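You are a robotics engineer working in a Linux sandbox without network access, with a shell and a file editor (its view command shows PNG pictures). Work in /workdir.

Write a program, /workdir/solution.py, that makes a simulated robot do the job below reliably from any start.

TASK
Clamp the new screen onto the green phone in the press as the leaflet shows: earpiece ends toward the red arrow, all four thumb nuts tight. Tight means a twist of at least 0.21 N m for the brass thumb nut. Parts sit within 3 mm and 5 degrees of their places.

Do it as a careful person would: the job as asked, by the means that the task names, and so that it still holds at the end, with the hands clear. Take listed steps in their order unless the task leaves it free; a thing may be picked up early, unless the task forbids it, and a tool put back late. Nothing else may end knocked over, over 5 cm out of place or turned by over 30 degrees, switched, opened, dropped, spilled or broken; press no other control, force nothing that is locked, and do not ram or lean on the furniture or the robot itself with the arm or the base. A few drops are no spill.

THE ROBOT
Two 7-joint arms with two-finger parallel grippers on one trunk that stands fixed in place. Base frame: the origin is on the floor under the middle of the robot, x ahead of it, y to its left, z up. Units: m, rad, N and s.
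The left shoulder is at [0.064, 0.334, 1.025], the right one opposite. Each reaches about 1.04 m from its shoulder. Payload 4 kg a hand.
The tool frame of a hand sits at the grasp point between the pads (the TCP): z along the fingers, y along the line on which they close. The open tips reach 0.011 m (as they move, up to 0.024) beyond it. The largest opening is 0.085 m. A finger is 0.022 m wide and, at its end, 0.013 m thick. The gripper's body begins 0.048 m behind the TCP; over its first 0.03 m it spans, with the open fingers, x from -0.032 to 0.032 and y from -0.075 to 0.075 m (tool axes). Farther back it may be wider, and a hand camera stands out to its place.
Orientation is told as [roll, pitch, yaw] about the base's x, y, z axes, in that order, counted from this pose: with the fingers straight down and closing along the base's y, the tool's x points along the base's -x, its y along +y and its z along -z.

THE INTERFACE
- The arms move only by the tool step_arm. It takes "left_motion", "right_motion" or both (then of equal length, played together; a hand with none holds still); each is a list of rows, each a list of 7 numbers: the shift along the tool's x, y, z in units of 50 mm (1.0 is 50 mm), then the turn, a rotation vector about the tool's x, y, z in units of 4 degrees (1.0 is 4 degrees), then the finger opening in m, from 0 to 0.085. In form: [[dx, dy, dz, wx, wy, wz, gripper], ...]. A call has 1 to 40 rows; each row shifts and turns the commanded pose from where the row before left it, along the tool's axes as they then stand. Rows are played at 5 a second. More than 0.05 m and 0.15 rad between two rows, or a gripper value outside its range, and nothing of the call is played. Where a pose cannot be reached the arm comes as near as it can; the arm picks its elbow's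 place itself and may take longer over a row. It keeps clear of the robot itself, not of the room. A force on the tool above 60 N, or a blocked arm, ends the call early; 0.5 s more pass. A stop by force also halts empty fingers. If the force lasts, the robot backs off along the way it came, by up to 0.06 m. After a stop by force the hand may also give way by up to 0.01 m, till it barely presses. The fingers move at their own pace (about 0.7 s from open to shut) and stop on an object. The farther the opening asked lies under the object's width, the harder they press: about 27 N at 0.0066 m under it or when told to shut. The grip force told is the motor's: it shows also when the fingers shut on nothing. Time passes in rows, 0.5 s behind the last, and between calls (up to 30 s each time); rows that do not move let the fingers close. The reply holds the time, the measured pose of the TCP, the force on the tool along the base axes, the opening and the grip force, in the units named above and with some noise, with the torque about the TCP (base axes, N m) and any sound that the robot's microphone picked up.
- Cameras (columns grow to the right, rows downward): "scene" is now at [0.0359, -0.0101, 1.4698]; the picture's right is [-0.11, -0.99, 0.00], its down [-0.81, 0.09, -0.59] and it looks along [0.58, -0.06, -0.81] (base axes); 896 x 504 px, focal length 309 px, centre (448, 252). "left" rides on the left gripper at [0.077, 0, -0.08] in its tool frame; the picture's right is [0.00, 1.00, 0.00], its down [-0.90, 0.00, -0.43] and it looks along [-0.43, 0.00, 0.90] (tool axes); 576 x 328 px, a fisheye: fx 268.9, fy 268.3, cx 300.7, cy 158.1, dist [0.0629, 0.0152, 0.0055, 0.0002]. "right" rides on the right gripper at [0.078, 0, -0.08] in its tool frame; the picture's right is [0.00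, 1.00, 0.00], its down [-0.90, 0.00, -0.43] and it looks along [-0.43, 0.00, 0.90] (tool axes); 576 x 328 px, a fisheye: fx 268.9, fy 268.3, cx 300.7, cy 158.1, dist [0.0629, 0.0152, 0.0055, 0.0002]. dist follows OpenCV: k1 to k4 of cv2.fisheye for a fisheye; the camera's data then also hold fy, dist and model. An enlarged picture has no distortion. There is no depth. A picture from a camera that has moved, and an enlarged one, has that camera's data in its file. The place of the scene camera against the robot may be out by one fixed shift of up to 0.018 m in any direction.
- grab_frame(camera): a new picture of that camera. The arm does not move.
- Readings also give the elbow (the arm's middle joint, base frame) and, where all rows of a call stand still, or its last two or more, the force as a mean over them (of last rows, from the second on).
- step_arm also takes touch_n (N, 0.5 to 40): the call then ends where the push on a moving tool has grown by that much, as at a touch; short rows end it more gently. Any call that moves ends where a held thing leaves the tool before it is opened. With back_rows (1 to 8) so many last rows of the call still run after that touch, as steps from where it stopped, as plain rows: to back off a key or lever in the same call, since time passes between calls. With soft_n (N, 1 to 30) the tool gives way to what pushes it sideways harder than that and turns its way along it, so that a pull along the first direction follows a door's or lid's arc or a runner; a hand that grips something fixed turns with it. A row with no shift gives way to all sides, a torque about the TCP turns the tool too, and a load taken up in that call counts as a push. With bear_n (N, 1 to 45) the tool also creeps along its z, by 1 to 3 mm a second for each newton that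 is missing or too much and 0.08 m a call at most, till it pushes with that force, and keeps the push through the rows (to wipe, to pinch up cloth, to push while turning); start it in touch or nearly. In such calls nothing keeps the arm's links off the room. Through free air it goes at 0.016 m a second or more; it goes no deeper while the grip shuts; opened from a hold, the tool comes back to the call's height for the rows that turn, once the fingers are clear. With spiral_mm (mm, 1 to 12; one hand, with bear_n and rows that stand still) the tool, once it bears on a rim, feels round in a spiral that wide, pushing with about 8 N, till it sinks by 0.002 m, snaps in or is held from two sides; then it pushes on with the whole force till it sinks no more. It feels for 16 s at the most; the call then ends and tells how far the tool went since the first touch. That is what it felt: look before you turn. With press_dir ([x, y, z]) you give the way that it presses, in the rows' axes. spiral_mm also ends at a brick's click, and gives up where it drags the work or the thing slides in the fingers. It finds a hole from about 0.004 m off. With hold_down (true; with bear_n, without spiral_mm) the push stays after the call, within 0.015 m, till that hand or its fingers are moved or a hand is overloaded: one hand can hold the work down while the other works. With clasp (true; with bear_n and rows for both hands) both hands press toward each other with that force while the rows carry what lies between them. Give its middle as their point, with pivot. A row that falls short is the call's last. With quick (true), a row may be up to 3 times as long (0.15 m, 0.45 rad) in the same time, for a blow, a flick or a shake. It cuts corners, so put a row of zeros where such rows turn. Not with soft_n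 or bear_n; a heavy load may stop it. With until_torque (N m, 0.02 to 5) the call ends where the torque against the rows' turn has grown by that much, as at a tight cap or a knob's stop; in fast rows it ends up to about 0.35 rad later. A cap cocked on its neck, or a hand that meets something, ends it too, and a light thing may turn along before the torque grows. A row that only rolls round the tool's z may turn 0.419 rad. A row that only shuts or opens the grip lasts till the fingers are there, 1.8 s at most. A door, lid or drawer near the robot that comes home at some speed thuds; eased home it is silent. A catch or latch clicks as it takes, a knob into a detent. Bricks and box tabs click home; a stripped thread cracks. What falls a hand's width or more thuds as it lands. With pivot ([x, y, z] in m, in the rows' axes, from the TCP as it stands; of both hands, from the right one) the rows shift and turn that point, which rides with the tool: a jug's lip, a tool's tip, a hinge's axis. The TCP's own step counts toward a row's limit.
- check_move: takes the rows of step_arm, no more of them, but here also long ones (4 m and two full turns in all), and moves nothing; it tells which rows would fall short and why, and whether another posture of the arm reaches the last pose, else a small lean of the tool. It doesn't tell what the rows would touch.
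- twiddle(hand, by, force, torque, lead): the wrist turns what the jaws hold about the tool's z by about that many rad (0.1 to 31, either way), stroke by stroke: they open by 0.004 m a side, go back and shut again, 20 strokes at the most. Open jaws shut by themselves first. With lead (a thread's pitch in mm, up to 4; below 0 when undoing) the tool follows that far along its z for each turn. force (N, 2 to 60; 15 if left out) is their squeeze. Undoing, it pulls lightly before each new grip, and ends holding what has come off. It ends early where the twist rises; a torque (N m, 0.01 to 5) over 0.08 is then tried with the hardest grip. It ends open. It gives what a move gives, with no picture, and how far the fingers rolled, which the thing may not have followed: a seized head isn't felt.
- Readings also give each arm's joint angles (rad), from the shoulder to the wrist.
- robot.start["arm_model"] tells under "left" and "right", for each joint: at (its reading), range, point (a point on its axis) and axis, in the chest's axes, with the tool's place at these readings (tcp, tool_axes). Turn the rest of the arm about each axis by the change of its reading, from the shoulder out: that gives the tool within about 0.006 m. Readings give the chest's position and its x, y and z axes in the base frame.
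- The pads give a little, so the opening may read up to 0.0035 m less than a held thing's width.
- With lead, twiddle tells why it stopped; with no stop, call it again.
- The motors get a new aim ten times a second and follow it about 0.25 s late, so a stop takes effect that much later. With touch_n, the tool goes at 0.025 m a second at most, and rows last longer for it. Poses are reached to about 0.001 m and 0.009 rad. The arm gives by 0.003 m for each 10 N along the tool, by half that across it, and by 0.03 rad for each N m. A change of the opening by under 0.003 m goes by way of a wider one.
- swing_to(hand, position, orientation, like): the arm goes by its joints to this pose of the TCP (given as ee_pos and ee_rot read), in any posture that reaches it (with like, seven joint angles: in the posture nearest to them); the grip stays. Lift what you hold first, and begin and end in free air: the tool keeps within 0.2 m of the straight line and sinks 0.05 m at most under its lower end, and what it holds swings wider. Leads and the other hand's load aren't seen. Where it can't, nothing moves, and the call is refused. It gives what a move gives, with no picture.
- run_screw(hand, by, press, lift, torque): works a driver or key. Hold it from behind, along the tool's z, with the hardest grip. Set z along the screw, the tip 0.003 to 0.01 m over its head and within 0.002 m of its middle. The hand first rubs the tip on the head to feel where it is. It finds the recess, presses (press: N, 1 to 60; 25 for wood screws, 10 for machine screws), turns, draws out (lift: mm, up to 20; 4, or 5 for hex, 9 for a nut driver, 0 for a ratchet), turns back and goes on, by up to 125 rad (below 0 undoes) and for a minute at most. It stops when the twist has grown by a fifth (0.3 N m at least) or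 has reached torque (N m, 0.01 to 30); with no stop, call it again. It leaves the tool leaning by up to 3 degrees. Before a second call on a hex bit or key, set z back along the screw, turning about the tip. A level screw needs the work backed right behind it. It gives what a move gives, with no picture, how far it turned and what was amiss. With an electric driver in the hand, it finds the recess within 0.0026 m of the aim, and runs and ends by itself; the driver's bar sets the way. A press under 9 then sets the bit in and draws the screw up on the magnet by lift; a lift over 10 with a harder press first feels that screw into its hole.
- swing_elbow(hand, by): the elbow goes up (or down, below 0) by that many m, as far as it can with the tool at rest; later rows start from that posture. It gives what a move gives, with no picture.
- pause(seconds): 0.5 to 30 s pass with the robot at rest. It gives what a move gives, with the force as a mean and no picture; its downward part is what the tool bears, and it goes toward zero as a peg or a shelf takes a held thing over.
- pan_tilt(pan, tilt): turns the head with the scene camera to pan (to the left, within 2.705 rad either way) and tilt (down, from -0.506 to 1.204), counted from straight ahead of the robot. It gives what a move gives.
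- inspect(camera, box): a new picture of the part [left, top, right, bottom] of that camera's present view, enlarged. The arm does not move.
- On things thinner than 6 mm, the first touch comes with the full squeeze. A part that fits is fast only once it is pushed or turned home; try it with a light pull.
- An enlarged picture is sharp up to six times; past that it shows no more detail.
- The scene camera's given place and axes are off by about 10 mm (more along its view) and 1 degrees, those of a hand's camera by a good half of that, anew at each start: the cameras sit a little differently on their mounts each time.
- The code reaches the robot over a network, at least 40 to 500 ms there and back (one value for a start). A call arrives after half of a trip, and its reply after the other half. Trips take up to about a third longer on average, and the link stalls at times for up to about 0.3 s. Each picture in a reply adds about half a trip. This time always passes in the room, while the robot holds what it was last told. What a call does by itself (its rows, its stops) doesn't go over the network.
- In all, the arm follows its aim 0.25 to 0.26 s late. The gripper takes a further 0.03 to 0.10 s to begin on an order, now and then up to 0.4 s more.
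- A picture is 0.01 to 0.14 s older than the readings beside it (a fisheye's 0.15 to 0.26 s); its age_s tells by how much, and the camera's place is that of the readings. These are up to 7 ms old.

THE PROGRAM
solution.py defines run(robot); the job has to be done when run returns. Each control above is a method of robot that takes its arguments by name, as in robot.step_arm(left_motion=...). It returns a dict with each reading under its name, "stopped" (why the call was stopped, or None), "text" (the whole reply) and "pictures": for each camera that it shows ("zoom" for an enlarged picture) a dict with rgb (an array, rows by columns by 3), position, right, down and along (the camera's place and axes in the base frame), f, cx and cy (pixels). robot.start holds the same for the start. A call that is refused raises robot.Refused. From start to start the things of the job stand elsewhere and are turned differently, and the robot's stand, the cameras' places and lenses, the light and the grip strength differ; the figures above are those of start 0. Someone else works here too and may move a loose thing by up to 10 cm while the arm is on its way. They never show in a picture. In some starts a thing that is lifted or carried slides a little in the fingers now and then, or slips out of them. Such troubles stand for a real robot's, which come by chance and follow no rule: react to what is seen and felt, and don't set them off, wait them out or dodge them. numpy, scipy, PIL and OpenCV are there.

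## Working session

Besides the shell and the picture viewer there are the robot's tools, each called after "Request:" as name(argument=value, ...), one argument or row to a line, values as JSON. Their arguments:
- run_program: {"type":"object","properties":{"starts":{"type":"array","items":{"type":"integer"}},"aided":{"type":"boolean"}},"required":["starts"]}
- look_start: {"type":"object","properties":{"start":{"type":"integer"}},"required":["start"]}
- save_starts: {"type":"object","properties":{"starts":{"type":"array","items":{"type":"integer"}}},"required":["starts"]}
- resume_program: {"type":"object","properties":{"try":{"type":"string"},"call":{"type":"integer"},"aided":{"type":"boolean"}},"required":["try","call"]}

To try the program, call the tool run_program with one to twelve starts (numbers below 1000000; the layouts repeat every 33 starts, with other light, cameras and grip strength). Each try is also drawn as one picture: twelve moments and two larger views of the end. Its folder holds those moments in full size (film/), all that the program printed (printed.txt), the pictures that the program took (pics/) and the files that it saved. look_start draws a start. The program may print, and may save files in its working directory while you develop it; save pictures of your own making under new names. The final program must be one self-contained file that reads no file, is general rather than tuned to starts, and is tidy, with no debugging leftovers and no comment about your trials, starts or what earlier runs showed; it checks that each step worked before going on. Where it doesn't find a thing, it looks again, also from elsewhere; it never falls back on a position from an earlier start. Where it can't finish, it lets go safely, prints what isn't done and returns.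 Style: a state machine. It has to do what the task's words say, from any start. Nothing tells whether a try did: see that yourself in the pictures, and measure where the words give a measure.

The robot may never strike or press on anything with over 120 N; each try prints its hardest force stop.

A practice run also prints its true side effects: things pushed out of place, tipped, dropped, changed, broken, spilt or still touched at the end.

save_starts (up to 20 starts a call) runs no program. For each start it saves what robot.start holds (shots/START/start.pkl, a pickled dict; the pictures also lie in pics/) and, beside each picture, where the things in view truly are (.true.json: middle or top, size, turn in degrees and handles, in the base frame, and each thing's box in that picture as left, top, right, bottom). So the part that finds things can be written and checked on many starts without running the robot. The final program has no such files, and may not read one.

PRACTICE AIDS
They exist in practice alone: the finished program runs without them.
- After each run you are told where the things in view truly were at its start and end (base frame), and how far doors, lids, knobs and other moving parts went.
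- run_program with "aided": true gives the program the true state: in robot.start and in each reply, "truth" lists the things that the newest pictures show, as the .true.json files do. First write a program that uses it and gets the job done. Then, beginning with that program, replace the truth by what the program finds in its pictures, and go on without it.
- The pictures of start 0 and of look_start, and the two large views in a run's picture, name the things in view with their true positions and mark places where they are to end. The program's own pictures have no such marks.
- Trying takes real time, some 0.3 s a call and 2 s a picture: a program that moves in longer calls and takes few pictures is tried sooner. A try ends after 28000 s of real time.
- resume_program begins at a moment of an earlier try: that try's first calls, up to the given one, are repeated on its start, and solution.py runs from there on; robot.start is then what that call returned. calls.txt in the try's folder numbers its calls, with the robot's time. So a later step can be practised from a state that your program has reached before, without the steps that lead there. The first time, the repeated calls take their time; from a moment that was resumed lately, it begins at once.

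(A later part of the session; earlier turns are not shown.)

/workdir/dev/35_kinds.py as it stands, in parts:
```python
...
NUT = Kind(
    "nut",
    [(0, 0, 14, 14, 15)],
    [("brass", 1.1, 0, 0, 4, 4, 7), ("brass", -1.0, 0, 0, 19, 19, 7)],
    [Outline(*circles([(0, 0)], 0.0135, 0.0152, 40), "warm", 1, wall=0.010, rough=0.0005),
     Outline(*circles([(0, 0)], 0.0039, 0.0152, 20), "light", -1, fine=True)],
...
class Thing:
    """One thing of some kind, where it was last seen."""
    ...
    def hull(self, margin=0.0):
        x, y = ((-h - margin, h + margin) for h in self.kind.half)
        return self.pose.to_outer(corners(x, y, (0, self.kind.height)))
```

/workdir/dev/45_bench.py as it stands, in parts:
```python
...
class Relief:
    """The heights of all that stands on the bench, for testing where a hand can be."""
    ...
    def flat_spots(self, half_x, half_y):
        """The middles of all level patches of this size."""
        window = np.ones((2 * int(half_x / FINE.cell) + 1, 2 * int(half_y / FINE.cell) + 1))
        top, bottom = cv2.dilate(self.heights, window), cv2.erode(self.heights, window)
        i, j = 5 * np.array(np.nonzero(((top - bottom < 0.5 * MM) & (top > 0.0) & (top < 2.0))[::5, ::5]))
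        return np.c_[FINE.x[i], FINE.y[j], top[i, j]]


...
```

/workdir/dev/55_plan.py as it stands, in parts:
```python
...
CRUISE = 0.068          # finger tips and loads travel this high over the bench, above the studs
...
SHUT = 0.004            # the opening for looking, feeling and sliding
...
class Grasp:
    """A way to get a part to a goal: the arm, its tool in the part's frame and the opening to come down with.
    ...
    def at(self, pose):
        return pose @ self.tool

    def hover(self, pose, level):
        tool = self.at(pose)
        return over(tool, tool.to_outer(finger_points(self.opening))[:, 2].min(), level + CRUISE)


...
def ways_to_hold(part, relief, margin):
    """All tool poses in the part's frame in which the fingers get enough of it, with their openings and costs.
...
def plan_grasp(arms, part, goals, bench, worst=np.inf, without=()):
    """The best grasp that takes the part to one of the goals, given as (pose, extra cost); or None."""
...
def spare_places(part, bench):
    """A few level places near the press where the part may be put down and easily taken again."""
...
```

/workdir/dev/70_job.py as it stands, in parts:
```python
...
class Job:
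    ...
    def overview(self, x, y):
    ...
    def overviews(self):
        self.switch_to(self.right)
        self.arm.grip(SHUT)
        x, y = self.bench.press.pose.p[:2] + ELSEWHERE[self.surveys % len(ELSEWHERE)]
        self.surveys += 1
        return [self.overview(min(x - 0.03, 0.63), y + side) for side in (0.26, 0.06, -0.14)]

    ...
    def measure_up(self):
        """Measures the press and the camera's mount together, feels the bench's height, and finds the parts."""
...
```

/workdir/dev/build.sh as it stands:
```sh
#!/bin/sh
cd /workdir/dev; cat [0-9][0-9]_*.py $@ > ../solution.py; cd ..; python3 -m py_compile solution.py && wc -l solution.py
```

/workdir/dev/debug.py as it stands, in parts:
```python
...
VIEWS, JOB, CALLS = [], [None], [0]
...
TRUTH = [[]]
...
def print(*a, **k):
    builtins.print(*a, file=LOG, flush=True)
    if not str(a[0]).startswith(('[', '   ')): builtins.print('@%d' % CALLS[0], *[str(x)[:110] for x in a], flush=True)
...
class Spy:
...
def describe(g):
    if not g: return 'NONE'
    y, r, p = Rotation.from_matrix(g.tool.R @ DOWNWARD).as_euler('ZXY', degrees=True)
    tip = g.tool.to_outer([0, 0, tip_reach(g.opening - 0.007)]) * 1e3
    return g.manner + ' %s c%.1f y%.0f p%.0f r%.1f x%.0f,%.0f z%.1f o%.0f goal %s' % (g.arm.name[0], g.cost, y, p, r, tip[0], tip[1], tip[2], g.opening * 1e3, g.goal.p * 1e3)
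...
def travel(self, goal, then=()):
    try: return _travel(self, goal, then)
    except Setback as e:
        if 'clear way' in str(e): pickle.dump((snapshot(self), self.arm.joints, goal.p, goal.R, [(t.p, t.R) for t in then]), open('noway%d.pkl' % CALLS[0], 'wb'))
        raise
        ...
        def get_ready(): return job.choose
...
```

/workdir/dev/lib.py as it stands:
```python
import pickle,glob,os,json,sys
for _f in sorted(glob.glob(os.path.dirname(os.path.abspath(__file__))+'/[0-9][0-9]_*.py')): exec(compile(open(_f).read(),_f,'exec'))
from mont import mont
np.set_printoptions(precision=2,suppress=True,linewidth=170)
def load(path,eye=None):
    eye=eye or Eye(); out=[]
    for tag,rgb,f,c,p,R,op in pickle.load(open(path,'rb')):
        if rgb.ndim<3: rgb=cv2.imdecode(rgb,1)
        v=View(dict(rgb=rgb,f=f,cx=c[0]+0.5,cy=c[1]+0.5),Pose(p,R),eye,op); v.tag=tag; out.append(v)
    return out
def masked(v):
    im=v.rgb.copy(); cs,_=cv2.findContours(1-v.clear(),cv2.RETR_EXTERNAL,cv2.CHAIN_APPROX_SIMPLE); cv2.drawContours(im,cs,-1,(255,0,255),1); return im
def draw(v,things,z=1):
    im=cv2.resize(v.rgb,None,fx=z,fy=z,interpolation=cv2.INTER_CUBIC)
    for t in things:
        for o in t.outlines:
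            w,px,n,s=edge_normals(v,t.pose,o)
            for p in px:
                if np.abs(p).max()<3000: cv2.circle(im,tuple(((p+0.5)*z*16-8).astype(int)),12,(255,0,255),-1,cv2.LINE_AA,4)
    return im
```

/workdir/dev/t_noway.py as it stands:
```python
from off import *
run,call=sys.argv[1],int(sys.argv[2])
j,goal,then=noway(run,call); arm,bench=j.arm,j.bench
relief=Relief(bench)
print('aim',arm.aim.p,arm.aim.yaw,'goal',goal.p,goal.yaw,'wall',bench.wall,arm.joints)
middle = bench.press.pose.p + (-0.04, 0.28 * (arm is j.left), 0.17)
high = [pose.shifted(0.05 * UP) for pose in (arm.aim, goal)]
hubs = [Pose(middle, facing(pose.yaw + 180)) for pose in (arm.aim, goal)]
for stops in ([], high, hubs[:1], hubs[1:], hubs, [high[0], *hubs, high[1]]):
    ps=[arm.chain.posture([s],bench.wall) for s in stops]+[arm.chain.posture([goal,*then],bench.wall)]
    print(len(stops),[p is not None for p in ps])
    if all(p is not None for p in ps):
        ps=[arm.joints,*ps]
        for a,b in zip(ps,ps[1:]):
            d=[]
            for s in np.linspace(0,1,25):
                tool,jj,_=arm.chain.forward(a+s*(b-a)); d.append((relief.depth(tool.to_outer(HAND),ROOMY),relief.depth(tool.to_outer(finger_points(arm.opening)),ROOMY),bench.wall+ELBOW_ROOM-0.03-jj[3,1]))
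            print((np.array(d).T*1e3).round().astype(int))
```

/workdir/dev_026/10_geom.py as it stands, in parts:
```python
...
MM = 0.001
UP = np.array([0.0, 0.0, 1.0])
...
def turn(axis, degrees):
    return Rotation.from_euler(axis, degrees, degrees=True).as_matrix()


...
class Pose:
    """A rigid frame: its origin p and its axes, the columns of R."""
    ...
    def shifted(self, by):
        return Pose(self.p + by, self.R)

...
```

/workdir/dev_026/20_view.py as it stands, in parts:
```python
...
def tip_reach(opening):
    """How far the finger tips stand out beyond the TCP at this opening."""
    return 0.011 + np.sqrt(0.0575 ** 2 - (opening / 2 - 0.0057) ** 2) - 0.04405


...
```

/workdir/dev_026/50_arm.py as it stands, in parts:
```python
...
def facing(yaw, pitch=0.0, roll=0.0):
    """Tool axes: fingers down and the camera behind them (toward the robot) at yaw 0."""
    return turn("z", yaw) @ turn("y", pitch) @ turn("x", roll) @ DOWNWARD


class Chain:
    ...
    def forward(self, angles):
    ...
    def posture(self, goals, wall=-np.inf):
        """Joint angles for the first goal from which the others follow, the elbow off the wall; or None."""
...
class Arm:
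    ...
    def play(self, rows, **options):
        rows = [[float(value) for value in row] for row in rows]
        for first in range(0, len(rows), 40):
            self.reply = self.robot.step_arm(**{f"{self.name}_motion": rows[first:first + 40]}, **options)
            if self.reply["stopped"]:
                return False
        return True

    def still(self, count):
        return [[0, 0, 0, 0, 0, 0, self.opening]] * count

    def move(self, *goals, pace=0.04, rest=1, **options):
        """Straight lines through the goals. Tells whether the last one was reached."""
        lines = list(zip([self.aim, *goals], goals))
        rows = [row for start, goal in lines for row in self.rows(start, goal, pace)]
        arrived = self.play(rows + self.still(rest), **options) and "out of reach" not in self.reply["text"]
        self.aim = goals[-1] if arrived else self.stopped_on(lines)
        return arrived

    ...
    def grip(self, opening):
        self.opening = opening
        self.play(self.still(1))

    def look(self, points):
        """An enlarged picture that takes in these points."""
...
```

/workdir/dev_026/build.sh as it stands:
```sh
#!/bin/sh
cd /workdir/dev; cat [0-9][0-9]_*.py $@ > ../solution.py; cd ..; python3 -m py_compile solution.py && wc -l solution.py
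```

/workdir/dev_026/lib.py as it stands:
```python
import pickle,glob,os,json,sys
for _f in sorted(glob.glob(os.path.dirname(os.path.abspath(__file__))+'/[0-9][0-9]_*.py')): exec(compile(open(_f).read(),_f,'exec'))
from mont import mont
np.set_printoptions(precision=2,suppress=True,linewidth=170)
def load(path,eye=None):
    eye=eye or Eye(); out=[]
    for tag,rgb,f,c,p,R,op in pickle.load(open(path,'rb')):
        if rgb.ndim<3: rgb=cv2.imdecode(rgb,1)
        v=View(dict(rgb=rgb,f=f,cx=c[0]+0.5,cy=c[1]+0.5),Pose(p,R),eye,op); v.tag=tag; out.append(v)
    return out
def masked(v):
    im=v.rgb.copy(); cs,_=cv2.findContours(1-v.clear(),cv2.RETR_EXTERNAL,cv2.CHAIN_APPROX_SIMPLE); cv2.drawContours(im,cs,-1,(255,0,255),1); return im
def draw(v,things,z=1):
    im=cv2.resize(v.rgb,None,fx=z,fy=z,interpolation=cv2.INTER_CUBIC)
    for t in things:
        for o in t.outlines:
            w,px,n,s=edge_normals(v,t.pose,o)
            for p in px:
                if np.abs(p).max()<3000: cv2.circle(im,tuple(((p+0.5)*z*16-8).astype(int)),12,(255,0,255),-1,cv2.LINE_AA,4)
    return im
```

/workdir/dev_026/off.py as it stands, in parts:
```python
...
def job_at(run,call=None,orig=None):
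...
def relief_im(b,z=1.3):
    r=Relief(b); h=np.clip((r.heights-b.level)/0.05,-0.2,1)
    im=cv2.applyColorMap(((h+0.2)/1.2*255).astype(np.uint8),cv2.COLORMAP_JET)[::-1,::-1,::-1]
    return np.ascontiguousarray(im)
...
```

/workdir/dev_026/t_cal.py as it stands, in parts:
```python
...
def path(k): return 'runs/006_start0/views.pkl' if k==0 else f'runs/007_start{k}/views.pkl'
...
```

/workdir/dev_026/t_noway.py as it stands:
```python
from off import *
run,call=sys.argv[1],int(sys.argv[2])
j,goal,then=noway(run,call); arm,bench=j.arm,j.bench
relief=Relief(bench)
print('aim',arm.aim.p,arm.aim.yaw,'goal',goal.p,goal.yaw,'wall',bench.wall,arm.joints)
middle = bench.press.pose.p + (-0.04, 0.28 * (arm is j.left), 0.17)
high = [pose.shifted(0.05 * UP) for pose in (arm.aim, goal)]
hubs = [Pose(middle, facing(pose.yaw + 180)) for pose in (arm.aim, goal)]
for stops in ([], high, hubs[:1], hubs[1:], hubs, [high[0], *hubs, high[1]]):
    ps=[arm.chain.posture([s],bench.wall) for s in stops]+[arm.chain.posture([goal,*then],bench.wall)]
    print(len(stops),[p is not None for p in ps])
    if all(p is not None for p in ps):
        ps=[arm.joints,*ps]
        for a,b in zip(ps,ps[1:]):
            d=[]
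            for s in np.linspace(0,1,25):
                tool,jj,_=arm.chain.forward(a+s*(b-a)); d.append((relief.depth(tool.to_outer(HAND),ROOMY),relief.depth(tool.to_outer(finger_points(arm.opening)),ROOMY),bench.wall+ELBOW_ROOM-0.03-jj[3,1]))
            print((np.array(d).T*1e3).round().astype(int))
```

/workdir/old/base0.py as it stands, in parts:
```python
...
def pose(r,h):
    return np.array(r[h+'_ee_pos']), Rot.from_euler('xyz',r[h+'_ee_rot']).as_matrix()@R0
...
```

View /tmp/v.png

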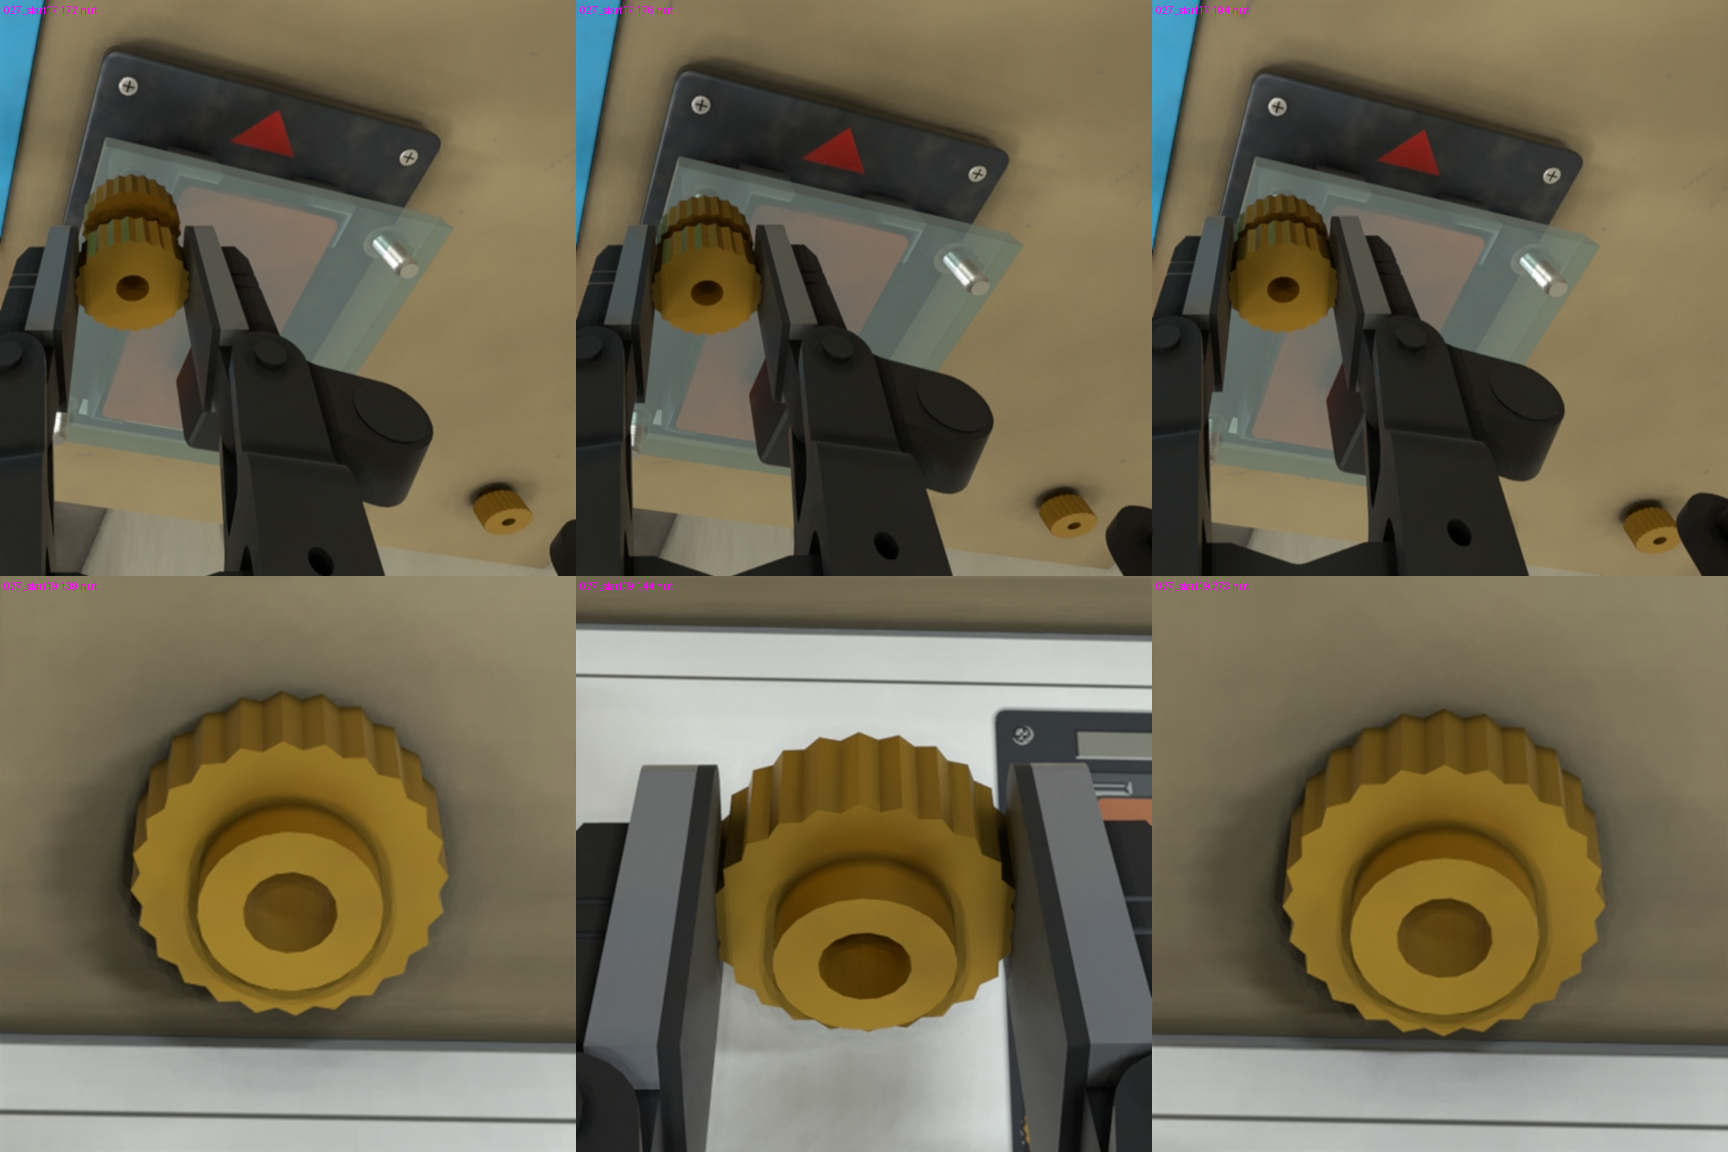

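```bash
cd /workdir/dev; ls ../runs/027_start3/*.pkl ../runs/027_start14/*.pkl | tr '\n' ' '; python3 t_noway.py 027_start3 231 | head -40;  python3 t_noway.py 027_start14 231 | head -5
```

```text
../runs/027_start14/noway231.pkl ../runs/027_start14/noway249.pkl ../runs/027_start14/noway267.pkl ../runs/027_start14/noway285.pkl ../runs/027_start14/noway303.pkl ../runs/027_start14/noway321.pkl ../runs/027_start14/noway339.pkl ../runs/027_start14/noway357.pkl ../runs/027_start14/noway375.pkl ../runs/027_start14/noway389.pkl ../runs/027_start14/noway407.pkl ../runs/027_start14/noway425.pkl ../runs/027_start14/snaps.pkl ../runs/027_start14/start.pkl ../runs/027_start14/views.pkl ../runs/027_start3/noway231.pkl ../runs/027_start3/noway240.pkl ../runs/027_start3/noway248.pkl ../runs/027_start3/noway256.pkl ../runs/027_start3/noway264.pkl ../runs/027_start3/noway272.pkl ../runs/027_start3/noway280.pkl ../runs/027_start3/noway288.pkl ../runs/027_start3/noway296.pkl ../runs/027_start3/noway304.pkl ../runs/027_start3/noway312.pkl ../runs/027_start3/noway320.pkl ../runs/027_start3/snaps.pkl ../runs/027_start3/start.pkl ../runs/027_start3/views.pkl aim [ 0.59 -0.26  0.83] -22.837676795615202 goal [ 0.51 -0.51  0.84] 77.77769638762791 wall -0.5425000000000055 [ 0.19  0.74  0.1   1.5  -0.08  0.9  -0.46]
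0 [True]
[[ -74  -72  -55  -53  -50  -49  -47  -46  -45  -64  -98  -98  -98  -98  -98  -99 -100 -101 -103 -105 -107 -108 -107 -106 -105]
 [ -11  -10   -9   -7   -6  -13  -59  -58  -58  -57  -57  -57  -57  -57  -58  -59  -60  -61  -62  -64  -65  -67  -59  -55 1923]
 [-189 -186 -182 -178 -175 -171 -167 -164 -160 -156 -153 -149 -145 -142 -138 -134 -131 -127 -123 -120 -116 -112 -109 -105 -101]]
2 [True, True, True]
[[ -74  -76  -78  -80  -82  -84  -86  -88  -91  -93  -95  -97  -99 -101 -103 -105 -108 -110 -112 -114 -116 -118 -121 -123 -125]
 [ -11  -14  -16  -18  -20  -22  -24  -26  -28  -30  -32  -35  -37  -39  -41  -43  -45  -47  -50  -52  -54  -56  -58  -61  -63]
 [-189 -189 -188 -187 -186 -185 -184 -184 -183 -182 -181 -180 -180 -179 -178 -177 -176 -176 -175 -174 -173 -173 -172 -171 -170]]
[[-125 -123 -106 -104 -102 -100  -98  -97  -96 -115 -149 -149 -148 -148 -149 -149 -150 -151 -153 -155 -157 -158 -157 -156 -155]
 [ -63  -61  -60  -59  -57  -56 -110 -109 -109 -108 -108 -108 -108 -108 -109 -109 -110 -111 -112 -114 -116 -117 -111 -108 1873]
 [-170 -168 -165 -162 -159 -157 -154 -151 -148 -145 -143 -140 -137 -134 -132 -129 -126 -123 -121 -118 -115 -112 -110 -107 -104]]
[[-155 -153 -151 -149 -147 -145 1821 1823 1825 1827 1829 1831 1833 1835 1837 1840 1842 1844 1846 -116 -113 -111 -109 -107 -105]
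 [1873 1875 1877 1879 1881 1883 1885 1887 1890 1892 1894 1896 1898 1900 1902 1904 1906 1908 1910 1912 1915 1917 1919 1921 1923]
 [-104 -104 -104 -104 -104 -104 -103 -103 -103 -103 -103 -103 -103 -103 -102 -102 -102 -102 -102 -102 -102 -102 -101 -101 -101]]
1 [True, True]
[[ -74  -78  -76  -80  -84  -78  -82  -73  -77  -93  -96 -100 -103 -107 -108 -112 -115 -118 -121 -124 -128 -131 -134 -137 -139]
 [ -11  -15  -19  -23  -27  -30  -23  -26  -30  -33  -37  -40  -44  -47  -50  -54  -57  -60  -63  -66  -69  -72  -75  -78  -81]
 [-189 -190 -190 -190 -190 -190 -190 -190 -190 -190 -190 -189 -189 -189 -189 -189 -188 -188 -188 -187 -187 -186 -186 -185 -185]]
[[-139 -137 -119 -114 -108 -104  -99  -94 -104 -100  -95 -105 -120 -137 -134 -131 -129 -127 -125 -123 -121 -120 -115 -110 -105]
 [ -81  -77  -72  -68  -64  -72  -68  -65  -61 -101 -107 -104 -100  -97  -94  -92  -89  -87  -84  -82  -80  -72  -65  -59 1923]
 [-185 -183 -181 -179 -176 -174 -171 -168 -166 -163 -159 -156 -153 -149 -145 -141 -137 -133 -129 -125 -120 -116 -111 -106 -101]]
1 [True, True]
[[ -74  -78  -76  -80  -62  -66  -69  -73  -77  -80  -84  -87  -91  -94 -108 -111 -115 -118 -121 -113 -116 -119 -122 -125 -128]
 [ -11  -15  -19  -23  -15  -19  -23  -26  -30  -33  -37  -40  -44  -47  -50  -54  -57  -60  -63  -66  -69  -72  -75  -78  -81]
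 [-189 -190 -190 -190 -190 -190 -190 -190 -190 -190 -190 -189 -189 -189 -189 -189 -188 -188 -188 -187 -187 -186 -186 -185 -185]]
[[-128 -124 -120 -127 -123 -119 -115 -113 -109 -117 -112 -134 -129 -108 -119 -136 -133 -129 -126 -122 -119 -115 -112 -108 -105]
 [ -81  -77  -73  -81  -77  -74  -70  -67 -117 -114 -110 -107 -104 -100  -97  -94  -91  -88  -85  -82  -79  -76  -66  -57 1923]
 [-185 -183 -181 -179 -176 -174 -171 -168 -166 -163 -159 -156 -153 -149 -145 -141 -137 -133 -129 -125 -120 -116 -111 -106 -101]]
2 [True, True, True]
[[ -74  -78  -76  -80  -84  -78  -82  -73  -77  -93  -96 -100 -103 -107 -108 -112 -115 -118 -121 -124 -128 -131 -134 -137 -139]
 [ -11  -15  -19  -23  -27  -30  -23  -26  -30  -33  -37  -40  -44  -47  -50  -54  -57  -60  -63  -66  -69  -72  -75  -78  -81]
 [-189 -190 -190 -190 -190 -190 -190 -190 -190 -190 -190 -189 -189 -189 -189 -189 -188 -188 -188 -187 -187 -186 -186 -185 -185]]
[[-139 -139 -139 -139 -139 -139 -139 -139 -139 -139 -139 -139 -139 -145 -145 -145 -145 -128 -128 -128 -128 -128 -128 -128 -128]
 [ -81  -81  -81  -81  -81  -81  -81  -81  -81  -81  -81  -81  -81  -81  -81  -81  -81  -81  -81  -81  -81  -81  -81  -81  -81]
 [-185 -185 -185 -185 -185 -185 -185 -185 -185 -185 -185 -185 -185 -185 -185 -185 -185 -185 -185 -185 -185 -185 -185 -185 -185]]
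[[-128 -124 -120 -127 -123 -119 -115 -113 -109 -117 -112 -134 -129 -108 -119 -136 -133 -129 -126 -122 -119 -115 -112 -108 -105]
 [ -81  -77  -73  -81  -77  -74  -70  -67 -117 -114 -110 -107 -104 -100  -97  -94  -91  -88  -85  -82  -79  -76  -66  -57 1923]
 [-185 -183 -181 -179 -176 -174 -171 -168 -166 -163 -159 -156 -153 -149 -145 -141 -137 -133 -129 -125 -120 -116 -111 -106 -101]]
4 [True, True, True, True, True]
aim [0.44 0.12 0.91] 119.77051630594853 goal [ 0.34 -0.44  0.83] 119.77051630594853 wall -0.49000000000000665 [ 0.54  0.45  0.04  1.75 -0.01  0.94 -2.59]
0 [True]
[[-193 -190 -184 -182 -175 -171 -168 -134 -140 -110 -104 -101 -106  -96  -90  -83  -78  -74  -90 -117 -113 -111 -109 -109 -108]
 [-146 -144 -134 -131 -129 -131 -129 -128  -94  -90  -61  -54  -49  -51  -58  -46  -70  -92  -87  -83  -79  -75  -67  -59  -53]
 [-661 -650 -639 -627 -616 -603 -591 -579 -566 -553 -540 -528 -515 -502 -490 -478 -466 -454 -442 -431 -421 -410 -401 -391 -383]]
```

```bash
cd /workdir/dev; cat > /tmp/t.py <<'E'
import sys; sys.path.insert(0,'/workdir/dev')
from off import *
j=job_at('027_start14',239); b=j.bench; nut=b.loose[0]
print(nut.pose.p,b.wall,b.press.pose.p, j.right.chain.limits.T)
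for g,e in spare_places(nut,b)[::2]: print('spare',g.p,e)
relief=Relief(b,without=[nut])
p,R,op,cost=ways_to_hold(nut,relief,1); print(len(p),np.sort(cost)[:20:3])
for i in np.argsort(cost)[:14]:
    g=Grasp('carry',j.right,Pose(p[i],R[i]),op[i],nut.pose,nut.pose,cost[i])
    ps=[g.hover(nut.pose,b.level),g.at(nut.pose)]
    q=j.right.chain.posture(ps)
    print(describe(g)[:60],'world yaw %.0f'%ps[0].yaw, q, None if q is None else j.right.chain.forward(q)[1][3], j.right.chain.posture(ps,b.wall) is not None)
seat=b.seat(); seats=[(Pose(seat.p, seat.R @ turn("z", yaw)), 0) for yaw in np.arange(0, 360, 90)]
for w in (4,20):
  for arms in ([j.right],[j.left]): print(w,describe(plan_grasp(arms,nut,spare_places(nut,b)+seats,b,w)))
Image=None
cv2.imwrite('/tmp/v.png',relief_im(b)[...,::-1])
E
python3 /tmp/t.py; ./L 027_start14 195 222 170 | grep choose
```

```text
[ 0.35 -0.45  0.74] -0.49000000000000665 [ 0.48 -0.16  0.74] [[-3.05 -2.2  -3.05  0.03 -3.05 -2.04 -3.05]
 [ 3.05  2.2   3.05  2.53  3.05  2.04  3.05]]
spare [ 0.36 -0.16  0.74] 3.4810152435608153
spare [ 0.36 -0.11  0.74] 3.5206870129137506
spare [ 0.36 -0.21  0.74] 3.52118745539268
spare [ 0.43 -0.25  0.74] 3.41288816139963
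126 [0.09 0.36 0.82 0.82 0.86 1.11 1.18]
carry r c0.1 y-90 p-6 r0.0 x0,0 z4.6 o40 goal [ 349.14 -448. world yaw 90 [-0.31  0.38  0.    2.28  0.19  0.46  1.71] [ 0.21 -0.38  1.42] True
carry r c0.4 y-105 p-12 r0.0 x0,0 z5.7 o40 goal [ 349.14 -44 world yaw 75 [-0.19  0.4   0.    2.25  0.39  0.53  1.16] [ 0.22 -0.37  1.41] True
carry r c0.4 y-90 p-12 r0.0 x0,0 z5.7 o40 goal [ 349.14 -448 world yaw 90 [-0.19  0.38  0.    2.31  0.44  0.45  1.36] [ 0.21 -0.36  1.42] True
carry r c0.4 y-75 p-12 r0.0 x-0,0 z5.7 o40 goal [ 349.14 -44 world yaw 105 [-0.21  0.35  0.    2.36  0.48  0.37  1.6 ] [ 0.2  -0.37  1.42] True
carry r c0.6 y-90 p-6 r0.0 x-0,-0 z4.1 o34 goal [ 349.14 -44 world yaw 90 [-0.31  0.38  0.    2.28  0.19  0.46  1.71] [ 0.21 -0.38  1.42] True
carry r c0.8 y-90 p-6 r-6.0 x-1,0 z3.1 o40 goal [ 349.14 -44 world yaw 91 [-0.27  0.42  0.    2.18  0.19  0.62  1.69] [ 0.22 -0.38  1.41] True
carry r c0.8 y-90 p-18 r0.0 x0,0 z6.8 o40 goal [ 349.14 -448 world yaw 90 [-0.08  0.39  0.    2.33  0.68  0.49  1.04] [ 0.22 -0.35  1.42] True
carry r c0.8 y-105 p-18 r0.0 x0,0 z6.8 o40 goal [ 349.14 -44 world yaw 75 [-0.08  0.43  0.    2.25  0.55  0.59  0.92] [ 0.23 -0.35  1.41] True
carry r c0.8 y-75 p-18 r0.0 x-0,0 z6.8 o40 goal [ 349.14 -44 world yaw 105 None None False
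carry r c0.8 y-90 p-6 r6.0 x1,0 z3.1 o40 goal [ 349.14 -448. world yaw 89 [-0.62  0.35 -0.35  2.36  0.52  0.36  1.39] [ 0.17 -0.42  1.42] False
carry r c0.9 y-105 p-12 r0.0 x-0,-0 z5.2 o34 goal [ 349.14 - world yaw 75 [-0.19  0.4   0.    2.25  0.39  0.53  1.16] [ 0.22 -0.37  1.41] True
carry r c0.9 y-90 p-12 r0.0 x-0,-0 z5.2 o34 goal [ 349.14 -4 world yaw 90 [-0.19  0.37  0.    2.31  0.44  0.46  1.37] [ 0.21 -0.36  1.42] True
carry r c0.9 y-75 p-12 r0.0 x0,-0 z5.2 o34 goal [ 349.14 -44 world yaw 105 [-0.21  0.35  0.    2.36  0.48  0.37  1.6 ] [ 0.2  -0.37  1.42] True
carry r c1.1 y-75 p-12 r-6.0 x-1,-0 z4.2 o40 goal [ 349.14 - world yaw 106 [-0.16  0.39  0.    2.27  0.44  0.53  1.62] [ 0.22 -0.36  1.42] True
4 NONE
4 carry l c6.4 y-60 p-25 r0.0 x-0,0 z8.0 o40 goal [ 360.   -115.    739.37]
20 carry r c7.9 y-90 p-6 r-12.0 x-1,0 z5.4 o40 goal [ 360.   -115.    739.37]
20 carry l c6.4 y-60 p-25 r0.0 x-0,0 z8.0 o40 goal [ 360.   -115.    739.37]
[212 949s] choose nut carry l c6.4 y-60 p-25 r0.0 x-0,0 z8.0 o40 goal [360. -115. 739.37]
```

```bash
cd /workdir/dev; cat > x_drop.py <<'E'

def experiment(job):
    rng = np.random.default_rng(int(abs(job.robot.start['left_ee_pos'][0]) * 1e6) + int(time.time()) % 1000)
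    job.get_ready(); job.measure_up()
    arm, bench = job.arm, job.bench
    def nuts():
        things = TRUTH[0]['things'] if isinstance(TRUTH[0], dict) else TRUTH[0]
        return [t for t in things if 'nut' in t['name']]
    px, py = bench.press.pose.p[:2]
    builtins.print(nuts()[:1])
    for k in range(12):
        arm.grip(SHUT); job.overview(px - 0.03, py - 0.12)
        flat = [t for t in nuts() if (t['tilt'] < 3 or t['tilt'] > 177) and t['centre'][2] < 0.75]
        g = None
        for t in flat:
            nut = Thing(NUT, Pose([*t['centre'][:2], bench.level]))
            others = [Thing(NUT, Pose([*u['centre'][:2], bench.level])) for u in nuts() if u is not t]
            bench.loose = [p for p in bench.loose if p.kind is not NUT] + others + [nut]
            spots = Relief(bench, without=[nut]).flat_spots(0.03, 0.03)
            spots = spots[spots[:, 2] < bench.level + MM]
            spot = spots[np.linalg.norm(spots[:, :2] - (px - 0.04, py - 0.17), axis=1).argmin()]
            tool = Pose(nut.pose.p + (tip_reach(0.0275) + 0.003) * UP, facing(180))
            if nut.pose.p[1] > bench.wall + 0.1 and arm.chain.posture([tool], bench.wall) is not None: g = tool; break
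        if g is None: break
        try:
            job.part = nut; arm.grip(0.04); job.travel(g.shifted(0.08 * UP)); arm.move(g, pace=0.01, touch_n=4); arm.grip(0.0185)
            arm.move(g.shifted(0.07 * UP), pace=0.02)
            pitch = rng.uniform(15, 55)
            job.travel(Pose(spot + 0.085 * UP, facing(180, pitch)))
            arm.grip(0.05); arm.play(arm.still(5))
            job.travel(Pose(spot + 0.14 * UP, facing(180)))
            v = arm.look(Thing(NUT, Pose(spot)).hull(0.09))
            t = min(nuts(), key=lambda t: np.linalg.norm(t['centre'] - spot) + 1.0 * any(np.linalg.norm(t['centre'][:2] - o.pose.p[:2]) < 0.004 for o in others))
            builtins.print('pitch %.0f' % pitch, 'moved', ((t['centre'] - spot) * 1e3).round(), 'tilt', t['tilt'], 'yaw', t['yaw'], flush=True)
            if 3 < t['tilt'] < 177:
                for yaw in (180, 90, 225):
                    job.travel(Pose([*t['centre'][:2], bench.level + CRUISE + 0.02], facing(yaw)))
                    arm.look(Thing(NUT, Pose([*t['centre'][:2], bench.level])).hull(0.012))
                    print('[%d] odd' % CALLS[0], t)
                job.overviews(); job.surveys = 0
        except Setback as e: builtins.print(e)
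E
./build.sh debug.py x_drop.py
```

```text
1905 solution.py
```

Request:
run_program(
  starts=[12,2,13,17],
  aided=true,
)

```text
start 12: the program ran to its end; ended at 366 s after 162 calls; force stops 0; side effects: none; picture: runs/028_start12/film.png
truly, at the start (base frame, m): orange rubber pad middle [0.667, 0.153, 0.742], turned 89.0 degrees; screenless green phone middle [0.446, -0.138, 0.751], turned 16.0 degrees; white-edged new screen middle [0.595, -0.019, 0.752], turned 98.0 degrees; orange rubber pad middle [0.456, 0.012, 0.752], turned 151.0 degrees; clear press plate middle [0.688, -0.346, 0.757], turned 23.0 degrees; brass thumb nut middle [0.534, -0.306, 0.747], turned 10.0 degrees; brass thumb nut middle [0.519, -0.449, 0.747], turned 41.0 degrees; brass thumb nut middle [0.751, -0.146, 0.747], turned -159.0 degrees; brass thumb nut middle [0.483, -0.378, 0.747], turned 177.0 degrees; flip phone middle [0.5, 0.245, 0.748], turned -86.0 degrees; travel charger middle [0.619, 0.244, 0.748], turned -96.0 degrees; earphones middle [0.715, 0.245, 0.748], turned -87.0 degrees; mailer right inner wall middle [0.545, 0.358, 0.741], turned to 0.0 degrees (shut 90.0, open 0.0); mailer right wall top middle [0.545, 0.39, 0.741], turned to 0.0 degrees (shut 90.0, open 0.0)
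truly, at the end (base frame, m): orange rubber pad middle [0.667, 0.153, 0.742], turned 89.0 degrees; screenless green phone middle [0.446, -0.138, 0.751], turned 16.0 degrees; white-edged new screen middle [0.595, -0.019, 0.752], turned 98.0 degrees; orange rubber pad middle [0.456, 0.012, 0.752], turned 151.0 degrees; clear press plate middle [0.688, -0.346, 0.757], turned 23.0 degrees; brass thumb nut middle [0.637, -0.245, 0.754], turned -29.0 degrees; brass thumb nut middle [0.519, -0.449, 0.747], turned 41.0 degrees; brass thumb nut middle [0.608, -0.259, 0.747], turned 54.0 degrees; brass thumb nut middle [0.592, -0.348, 0.747], turned -23.0 degrees; leaflet middle [0.899, -0.168, 0.873], turned -94.0 degrees; mailer right front ear middle [0.461, 0.43, 0.741], turned to -0.0 degrees (shut 90.0, open 0.0); flip phone middle [0.5, 0.245, 0.748], turned -86.0 degrees; mailer right inner wall middle [0.545, 0.358, 0.741], turned to 0.0 degrees (shut 90.0, open 0.0); mailer right wall top middle [0.545, 0.39, 0.741], turned to 0.0 degrees (shut 90.0, open 0.0); mailer right outer wall middle [0.545, 0.422, 0.741], turned to -0.0 degrees (shut 90.0, open 0.0); mailer front wall middle [0.46, 0.545, 0.741], turned to 0.0 degrees (shut 90.0, open 0.0)
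truly, parts that move: mailer right inner wall turns from 90 (shut) to 0 (open) degrees: 0 at the start, 0 to 0 on the way, 0 at the end; mailer right wall top turns from 90 (shut) to 0 (open) degrees: 0 at the start, 0 to 0 on the way, 0 at the end; mailer right front ear turns from 90 (shut) to 0 (open) degrees: -0 at the start, -0 to -0 on the way, -0 at the end; mailer right outer wall turns from 90 (shut) to 0 (open) degrees: -0 at the start, -0 to -0 on the way, -0 at the end; mailer front wall turns from 90 (shut) to 0 (open) degrees: 0 at the start, 0 to 0 on the way, 0 at the end
[{'name': 'brass thumb nut', 'centre': [0.534, -0.306, 0.747], 'size': [0.028, 0.028, 0.015], 'yaw': 10.0, 'tilt': 0, 'foot_top_z': [0.74, 0.755]}]
no clear way
pitch 15 moved [50. 24.  7.] tilt 180 yaw 50.0
pitch 20 moved [50. 18.  7.] tilt 180 yaw 41.0
pitch 28 moved [26. -2.  7.] tilt 180 yaw 57.0
no clear way
pitch 23 moved [ 52. -13.   7.] tilt 180 yaw -23.0
pitch 33 moved [68. 76.  7.] tilt 180 yaw 54.0
no clear way
pitch 40 moved [68. 76.  7.] tilt 180 yaw 54.0
no clear way
no clear way
no clear way

start 2: the program ran to its end; ended at 345 s after 144 calls; force stops 0; side effects: pr nut was dropped, not set down; pr nut was dropped, not set down; picture: runs/028_start2/film.png
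truly, at the start (base frame, m): orange rubber pad middle [0.389, 0.042, 0.752], turned -54.0 degrees; screenless green phone middle [0.369, -0.117, 0.753], turned -57.0 degrees; white-edged new screen middle [0.601, -0.084, 0.752], turned 22.0 degrees; orange rubber pad middle [0.592, 0.088, 0.748], turned 178.0 degrees; clear press plate middle [0.592, -0.387, 0.757], turned -85.0 degrees; brass thumb nut middle [0.347, -0.208, 0.747], turned 29.0 degrees; brass thumb nut middle [0.568, -0.485, 0.747], turned 90.0 degrees; brass thumb nut middle [0.641, -0.235, 0.747], turned 93.0 degrees; brass thumb nut middle [0.445, -0.34, 0.747], turned 114.0 degrees; flip phone middle [0.4, 0.195, 0.748], turned -86.0 degrees; travel charger middle [0.519, 0.194, 0.748], turned -96.0 degrees
truly, at the end (base frame, m): orange rubber pad middle [0.389, 0.042, 0.752], turned -54.0 degrees; screenless green phone middle [0.369, -0.117, 0.753], turned -57.0 degrees; white-edged new screen middle [0.601, -0.084, 0.752], turned 22.0 degrees; orange rubber pad middle [0.592, 0.088, 0.748], turned 178.0 degrees; clear press plate middle [0.593, -0.387, 0.757], turned -85.0 degrees; brass thumb nut middle [0.495, -0.302, 0.754], turned -140.0 degrees; brass thumb nut middle [0.568, -0.485, 0.747], turned 90.0 degrees; brass thumb nut middle [0.505, -0.342, 0.747], turned -127.0 degrees; brass thumb nut middle [0.445, -0.34, 0.747], turned 115.0 degrees; leaflet middle [0.817, -0.212, 0.873], turned -86.0 degrees; mailer right front ear middle [0.361, 0.38, 0.741], turned to -0.0 degrees (shut 90.0, open 0.0); mailer right outer wall middle [0.445, 0.373, 0.741], turned to -0.0 degrees (shut 90.0, open 0.0); mailer right wall top middle [0.445, 0.34, 0.741], turned to 0.0 degrees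 (shut 90.0, open 0.0); mailer right inner wall middle [0.445, 0.309, 0.741], turned to 0.0 degrees (shut 90.0, open 0.0); mailer front wall middle [0.36, 0.495, 0.741], turned to 0.0 degrees (shut 90.0, open 0.0); flip phone middle [0.4, 0.195, 0.748], turned -86.0 degrees
truly, parts that move: mailer right front ear turns from 90 (shut) to 0 (open) degrees: -0 at the start, -0 to -0 on the way, -0 at the end; mailer right outer wall turns from 90 (shut) to 0 (open) degrees: -0 at the start, -0 to -0 on the way, -0 at the end; mailer right wall top turns from 90 (shut) to 0 (open) degrees: 0 at the start, 0 to 0 on the way, 0 at the end; mailer right inner wall turns from 90 (shut) to 0 (open) degrees: 0 at the start, 0 to 0 on the way, 0 at the end; mailer front wall turns from 90 (shut) to 0 (open) degrees: 0 at the start, 0 to 0 on the way, 0 at the end
[{'name': 'brass thumb nut', 'centre': [0.347, -0.208, 0.747], 'size': [0.028, 0.028, 0.015], 'yaw': 29.0, 'tilt': 0, 'foot_top_z': [0.74, 0.755]}]
no clear way
no clear way
no clear way
no clear way
no clear way
no clear way
no clear way
pitch 21 moved [65. 43.  7.] tilt 180 yaw -127.0
no clear way
pitch 19 moved [65. 43.  7.] tilt 180 yaw -127.0
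pitch 23 moved [65. 43.  7.] tilt 180 yaw -127.0
no clear way

start 13: the program ran to its end; ended at 401 s after 155 calls; force stops 0; side effects: pr nut is still touched; picture: runs/028_start13/film.png
truly, at the start (base frame, m): orange rubber pad middle [0.542, 0.058, 0.75], turned -105.0 degrees; screenless green phone middle [0.624, -0.122, 0.756], turned -174.0 degrees; white-edged new screen middle [0.755, -0.045, 0.752], turned -145.0 degrees; orange rubber pad middle [0.731, 0.095, 0.744], turned 115.0 degrees; clear press plate middle [0.71, -0.432, 0.757], turned 114.0 degrees; brass thumb nut middle [0.642, -0.311, 0.747], turned 12.0 degrees; brass thumb nut middle [0.585, -0.319, 0.747], turned 155.0 degrees; brass thumb nut middle [0.553, -0.427, 0.747], turned 86.0 degrees; brass thumb nut middle [0.492, -0.374, 0.747], turned 12.0 degrees; flip phone middle [0.55, 0.195, 0.748], turned -86.0 degrees; travel charger middle [0.669, 0.194, 0.748], turned -96.0 degrees
truly, at the end (base frame, m): orange rubber pad middle [0.542, 0.058, 0.75], turned -105.0 degrees; screenless green phone middle [0.624, -0.122, 0.756], turned -174.0 degrees; white-edged new screen middle [0.755, -0.045, 0.752], turned -145.0 degrees; orange rubber pad middle [0.731, 0.095, 0.744], turned 115.0 degrees; clear press plate middle [0.71, -0.432, 0.757], turned 114.0 degrees; brass thumb nut middle [0.659, -0.372, 0.751], turned 166.0 degrees; brass thumb nut middle [0.631, -0.394, 0.753], turned -35.0 degrees; brass thumb nut middle [0.607, -0.382, 0.75], turned 64.0 degrees; brass thumb nut middle [0.545, -0.335, 1.057], turned -117.0 degrees; mailer right front ear middle [0.511, 0.38, 0.741], turned to -0.0 degrees (shut 90.0, open 0.0); mailer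 front wall middle [0.51, 0.495, 0.741], turned to 0.0 degrees (shut 90.0, open 0.0); mailer right outer wall middle [0.595, 0.373, 0.741], turned to -0.0 degrees (shut 90.0, open 0.0); mailer right wall top middle [0.595, 0.34, 0.741], turned to 0.0 degrees (shut 90.0, open 0.0); flip phone middle [0.55, 0.195, 0.748], turned -86.0 degrees; mailer right inner wall middle [0.595, 0.309, 0.741], turned to 0.0 degrees (shut 90.0, open 0.0); mailer middle [0.595, 0.495, 0.741], turned -90.0 degrees
truly, parts that move: mailer right front ear turns from 90 (shut) to 0 (open) degrees: -0 at the start, -0 to -0 on the way, -0 at the end; mailer front wall turns from 90 (shut) to 0 (open) degrees: 0 at the start, 0 to 0 on the way, 0 at the end; mailer right outer wall turns from 90 (shut) to 0 (open) degrees: -0 at the start, -0 to -0 on the way, -0 at the end; mailer right wall top turns from 90 (shut) to 0 (open) degrees: 0 at the start, 0 to 0 on the way, 0 at the end; mailer right inner wall turns from 90 (shut) to 0 (open) degrees: 0 at the start, 0 to 0 on the way, 0 at the end
[{'name': 'brass thumb nut', 'centre': [0.642, -0.311, 0.747], 'size': [0.028, 0.028, 0.015], 'yaw': 12.0, 'tilt': 0, 'foot_top_z': [0.74, 0.755]}]
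pitch 55 moved [69.  8. 11.] tilt 163 yaw 166.0
pitch 16 moved [ 41. -14.  13.] tilt 152 yaw -35.0
pitch 36 moved [21.  3.  9.] tilt 18 yaw 64.0
pitch 27 moved [16. -3.  7.] tilt 0 yaw 31.0
pitch 18 moved [ 28. -52.   7.] tilt 0 yaw -117.0
no clear way

start 17: the program ran to its end; ended at 527 s after 219 calls; force stops 0; side effects: none; picture: runs/028_start17/film.png
truly, at the start (base frame, m): orange rubber pad middle [0.518, 0.078, 0.749], turned 20.0 degrees; screenless green phone middle [0.741, 0.114, 0.744], turned -81.0 degrees; white-edged new screen middle [0.762, -0.259, 0.748], turned 32.0 degrees; orange rubber pad middle [0.598, -0.066, 0.753], turned 9.0 degrees; clear press plate middle [0.725, -0.441, 0.757], turned -79.0 degrees; brass thumb nut middle [0.515, -0.449, 0.747], turned 169.0 degrees; brass thumb nut middle [0.668, -0.322, 0.747], turned 20.0 degrees; brass thumb nut middle [0.57, -0.358, 0.747], turned -71.0 degrees; brass thumb nut middle [0.472, -0.356, 0.747], turned -98.0 degrees; flip phone middle [0.55, 0.195, 0.748], turned -86.0 degrees
truly, at the end (base frame, m): 
truly, parts that move: mailer right front ear turns from 90 (shut) to 0 (open) degrees: -0 at the start, -0 to -0 on the way, -0 at the end; mailer front wall turns from 90 (shut) to 0 (open) degrees: 0 at the start, 0 to 0 on the way, 0 at the end; mailer right outer wall turns from 90 (shut) to 0 (open) degrees: -0 at the start, -0 to -0 on the way, -0 at the end; mailer right wall top turns from 90 (shut) to 0 (open) degrees: 0 at the start, 0 to 0 on the way, 0 at the end; mailer right inner wall turns from 90 (shut) to 0 (open) degrees: 0 at the start, 0 to 0 on the way, 0 at the end
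[{'name': 'brass thumb nut', 'centre': [0.515, -0.449, 0.747], 'size': [0.028, 0.028, 0.015], 'yaw': 169.0, 'tilt': 0, 'foot_top_z': [0.74, 0.755]}]
pitch 22 moved [12. -1.  7.] tilt 0 yaw 16.0
pitch 15 moved [43. 10. 12.] tilt 160 yaw -166.0
pitch 32 moved [20. -0.  7.] tilt 0 yaw -49.0
pitch 49 moved [19. 11.  7.] tilt 0 yaw -38.0
pitch 15 moved [20. 47.  7.] tilt 180 yaw 5.0
pitch 45 moved [25. -2. 12.] tilt 158 yaw 14.0
pitch 27 moved [69. 30.  7.] tilt 0 yaw -150.0
pitch 44 moved [69. 30.  7.] tilt 0 yaw -150.0
pitch 35 moved [69. 30.  7.] tilt 0 yaw -150.0
pitch 33 moved [69. 30.  7.] tilt 0 yaw -150.0
no clear way
pitch 25 moved [69. 30.  7.] tilt 0 yaw -150.0
```

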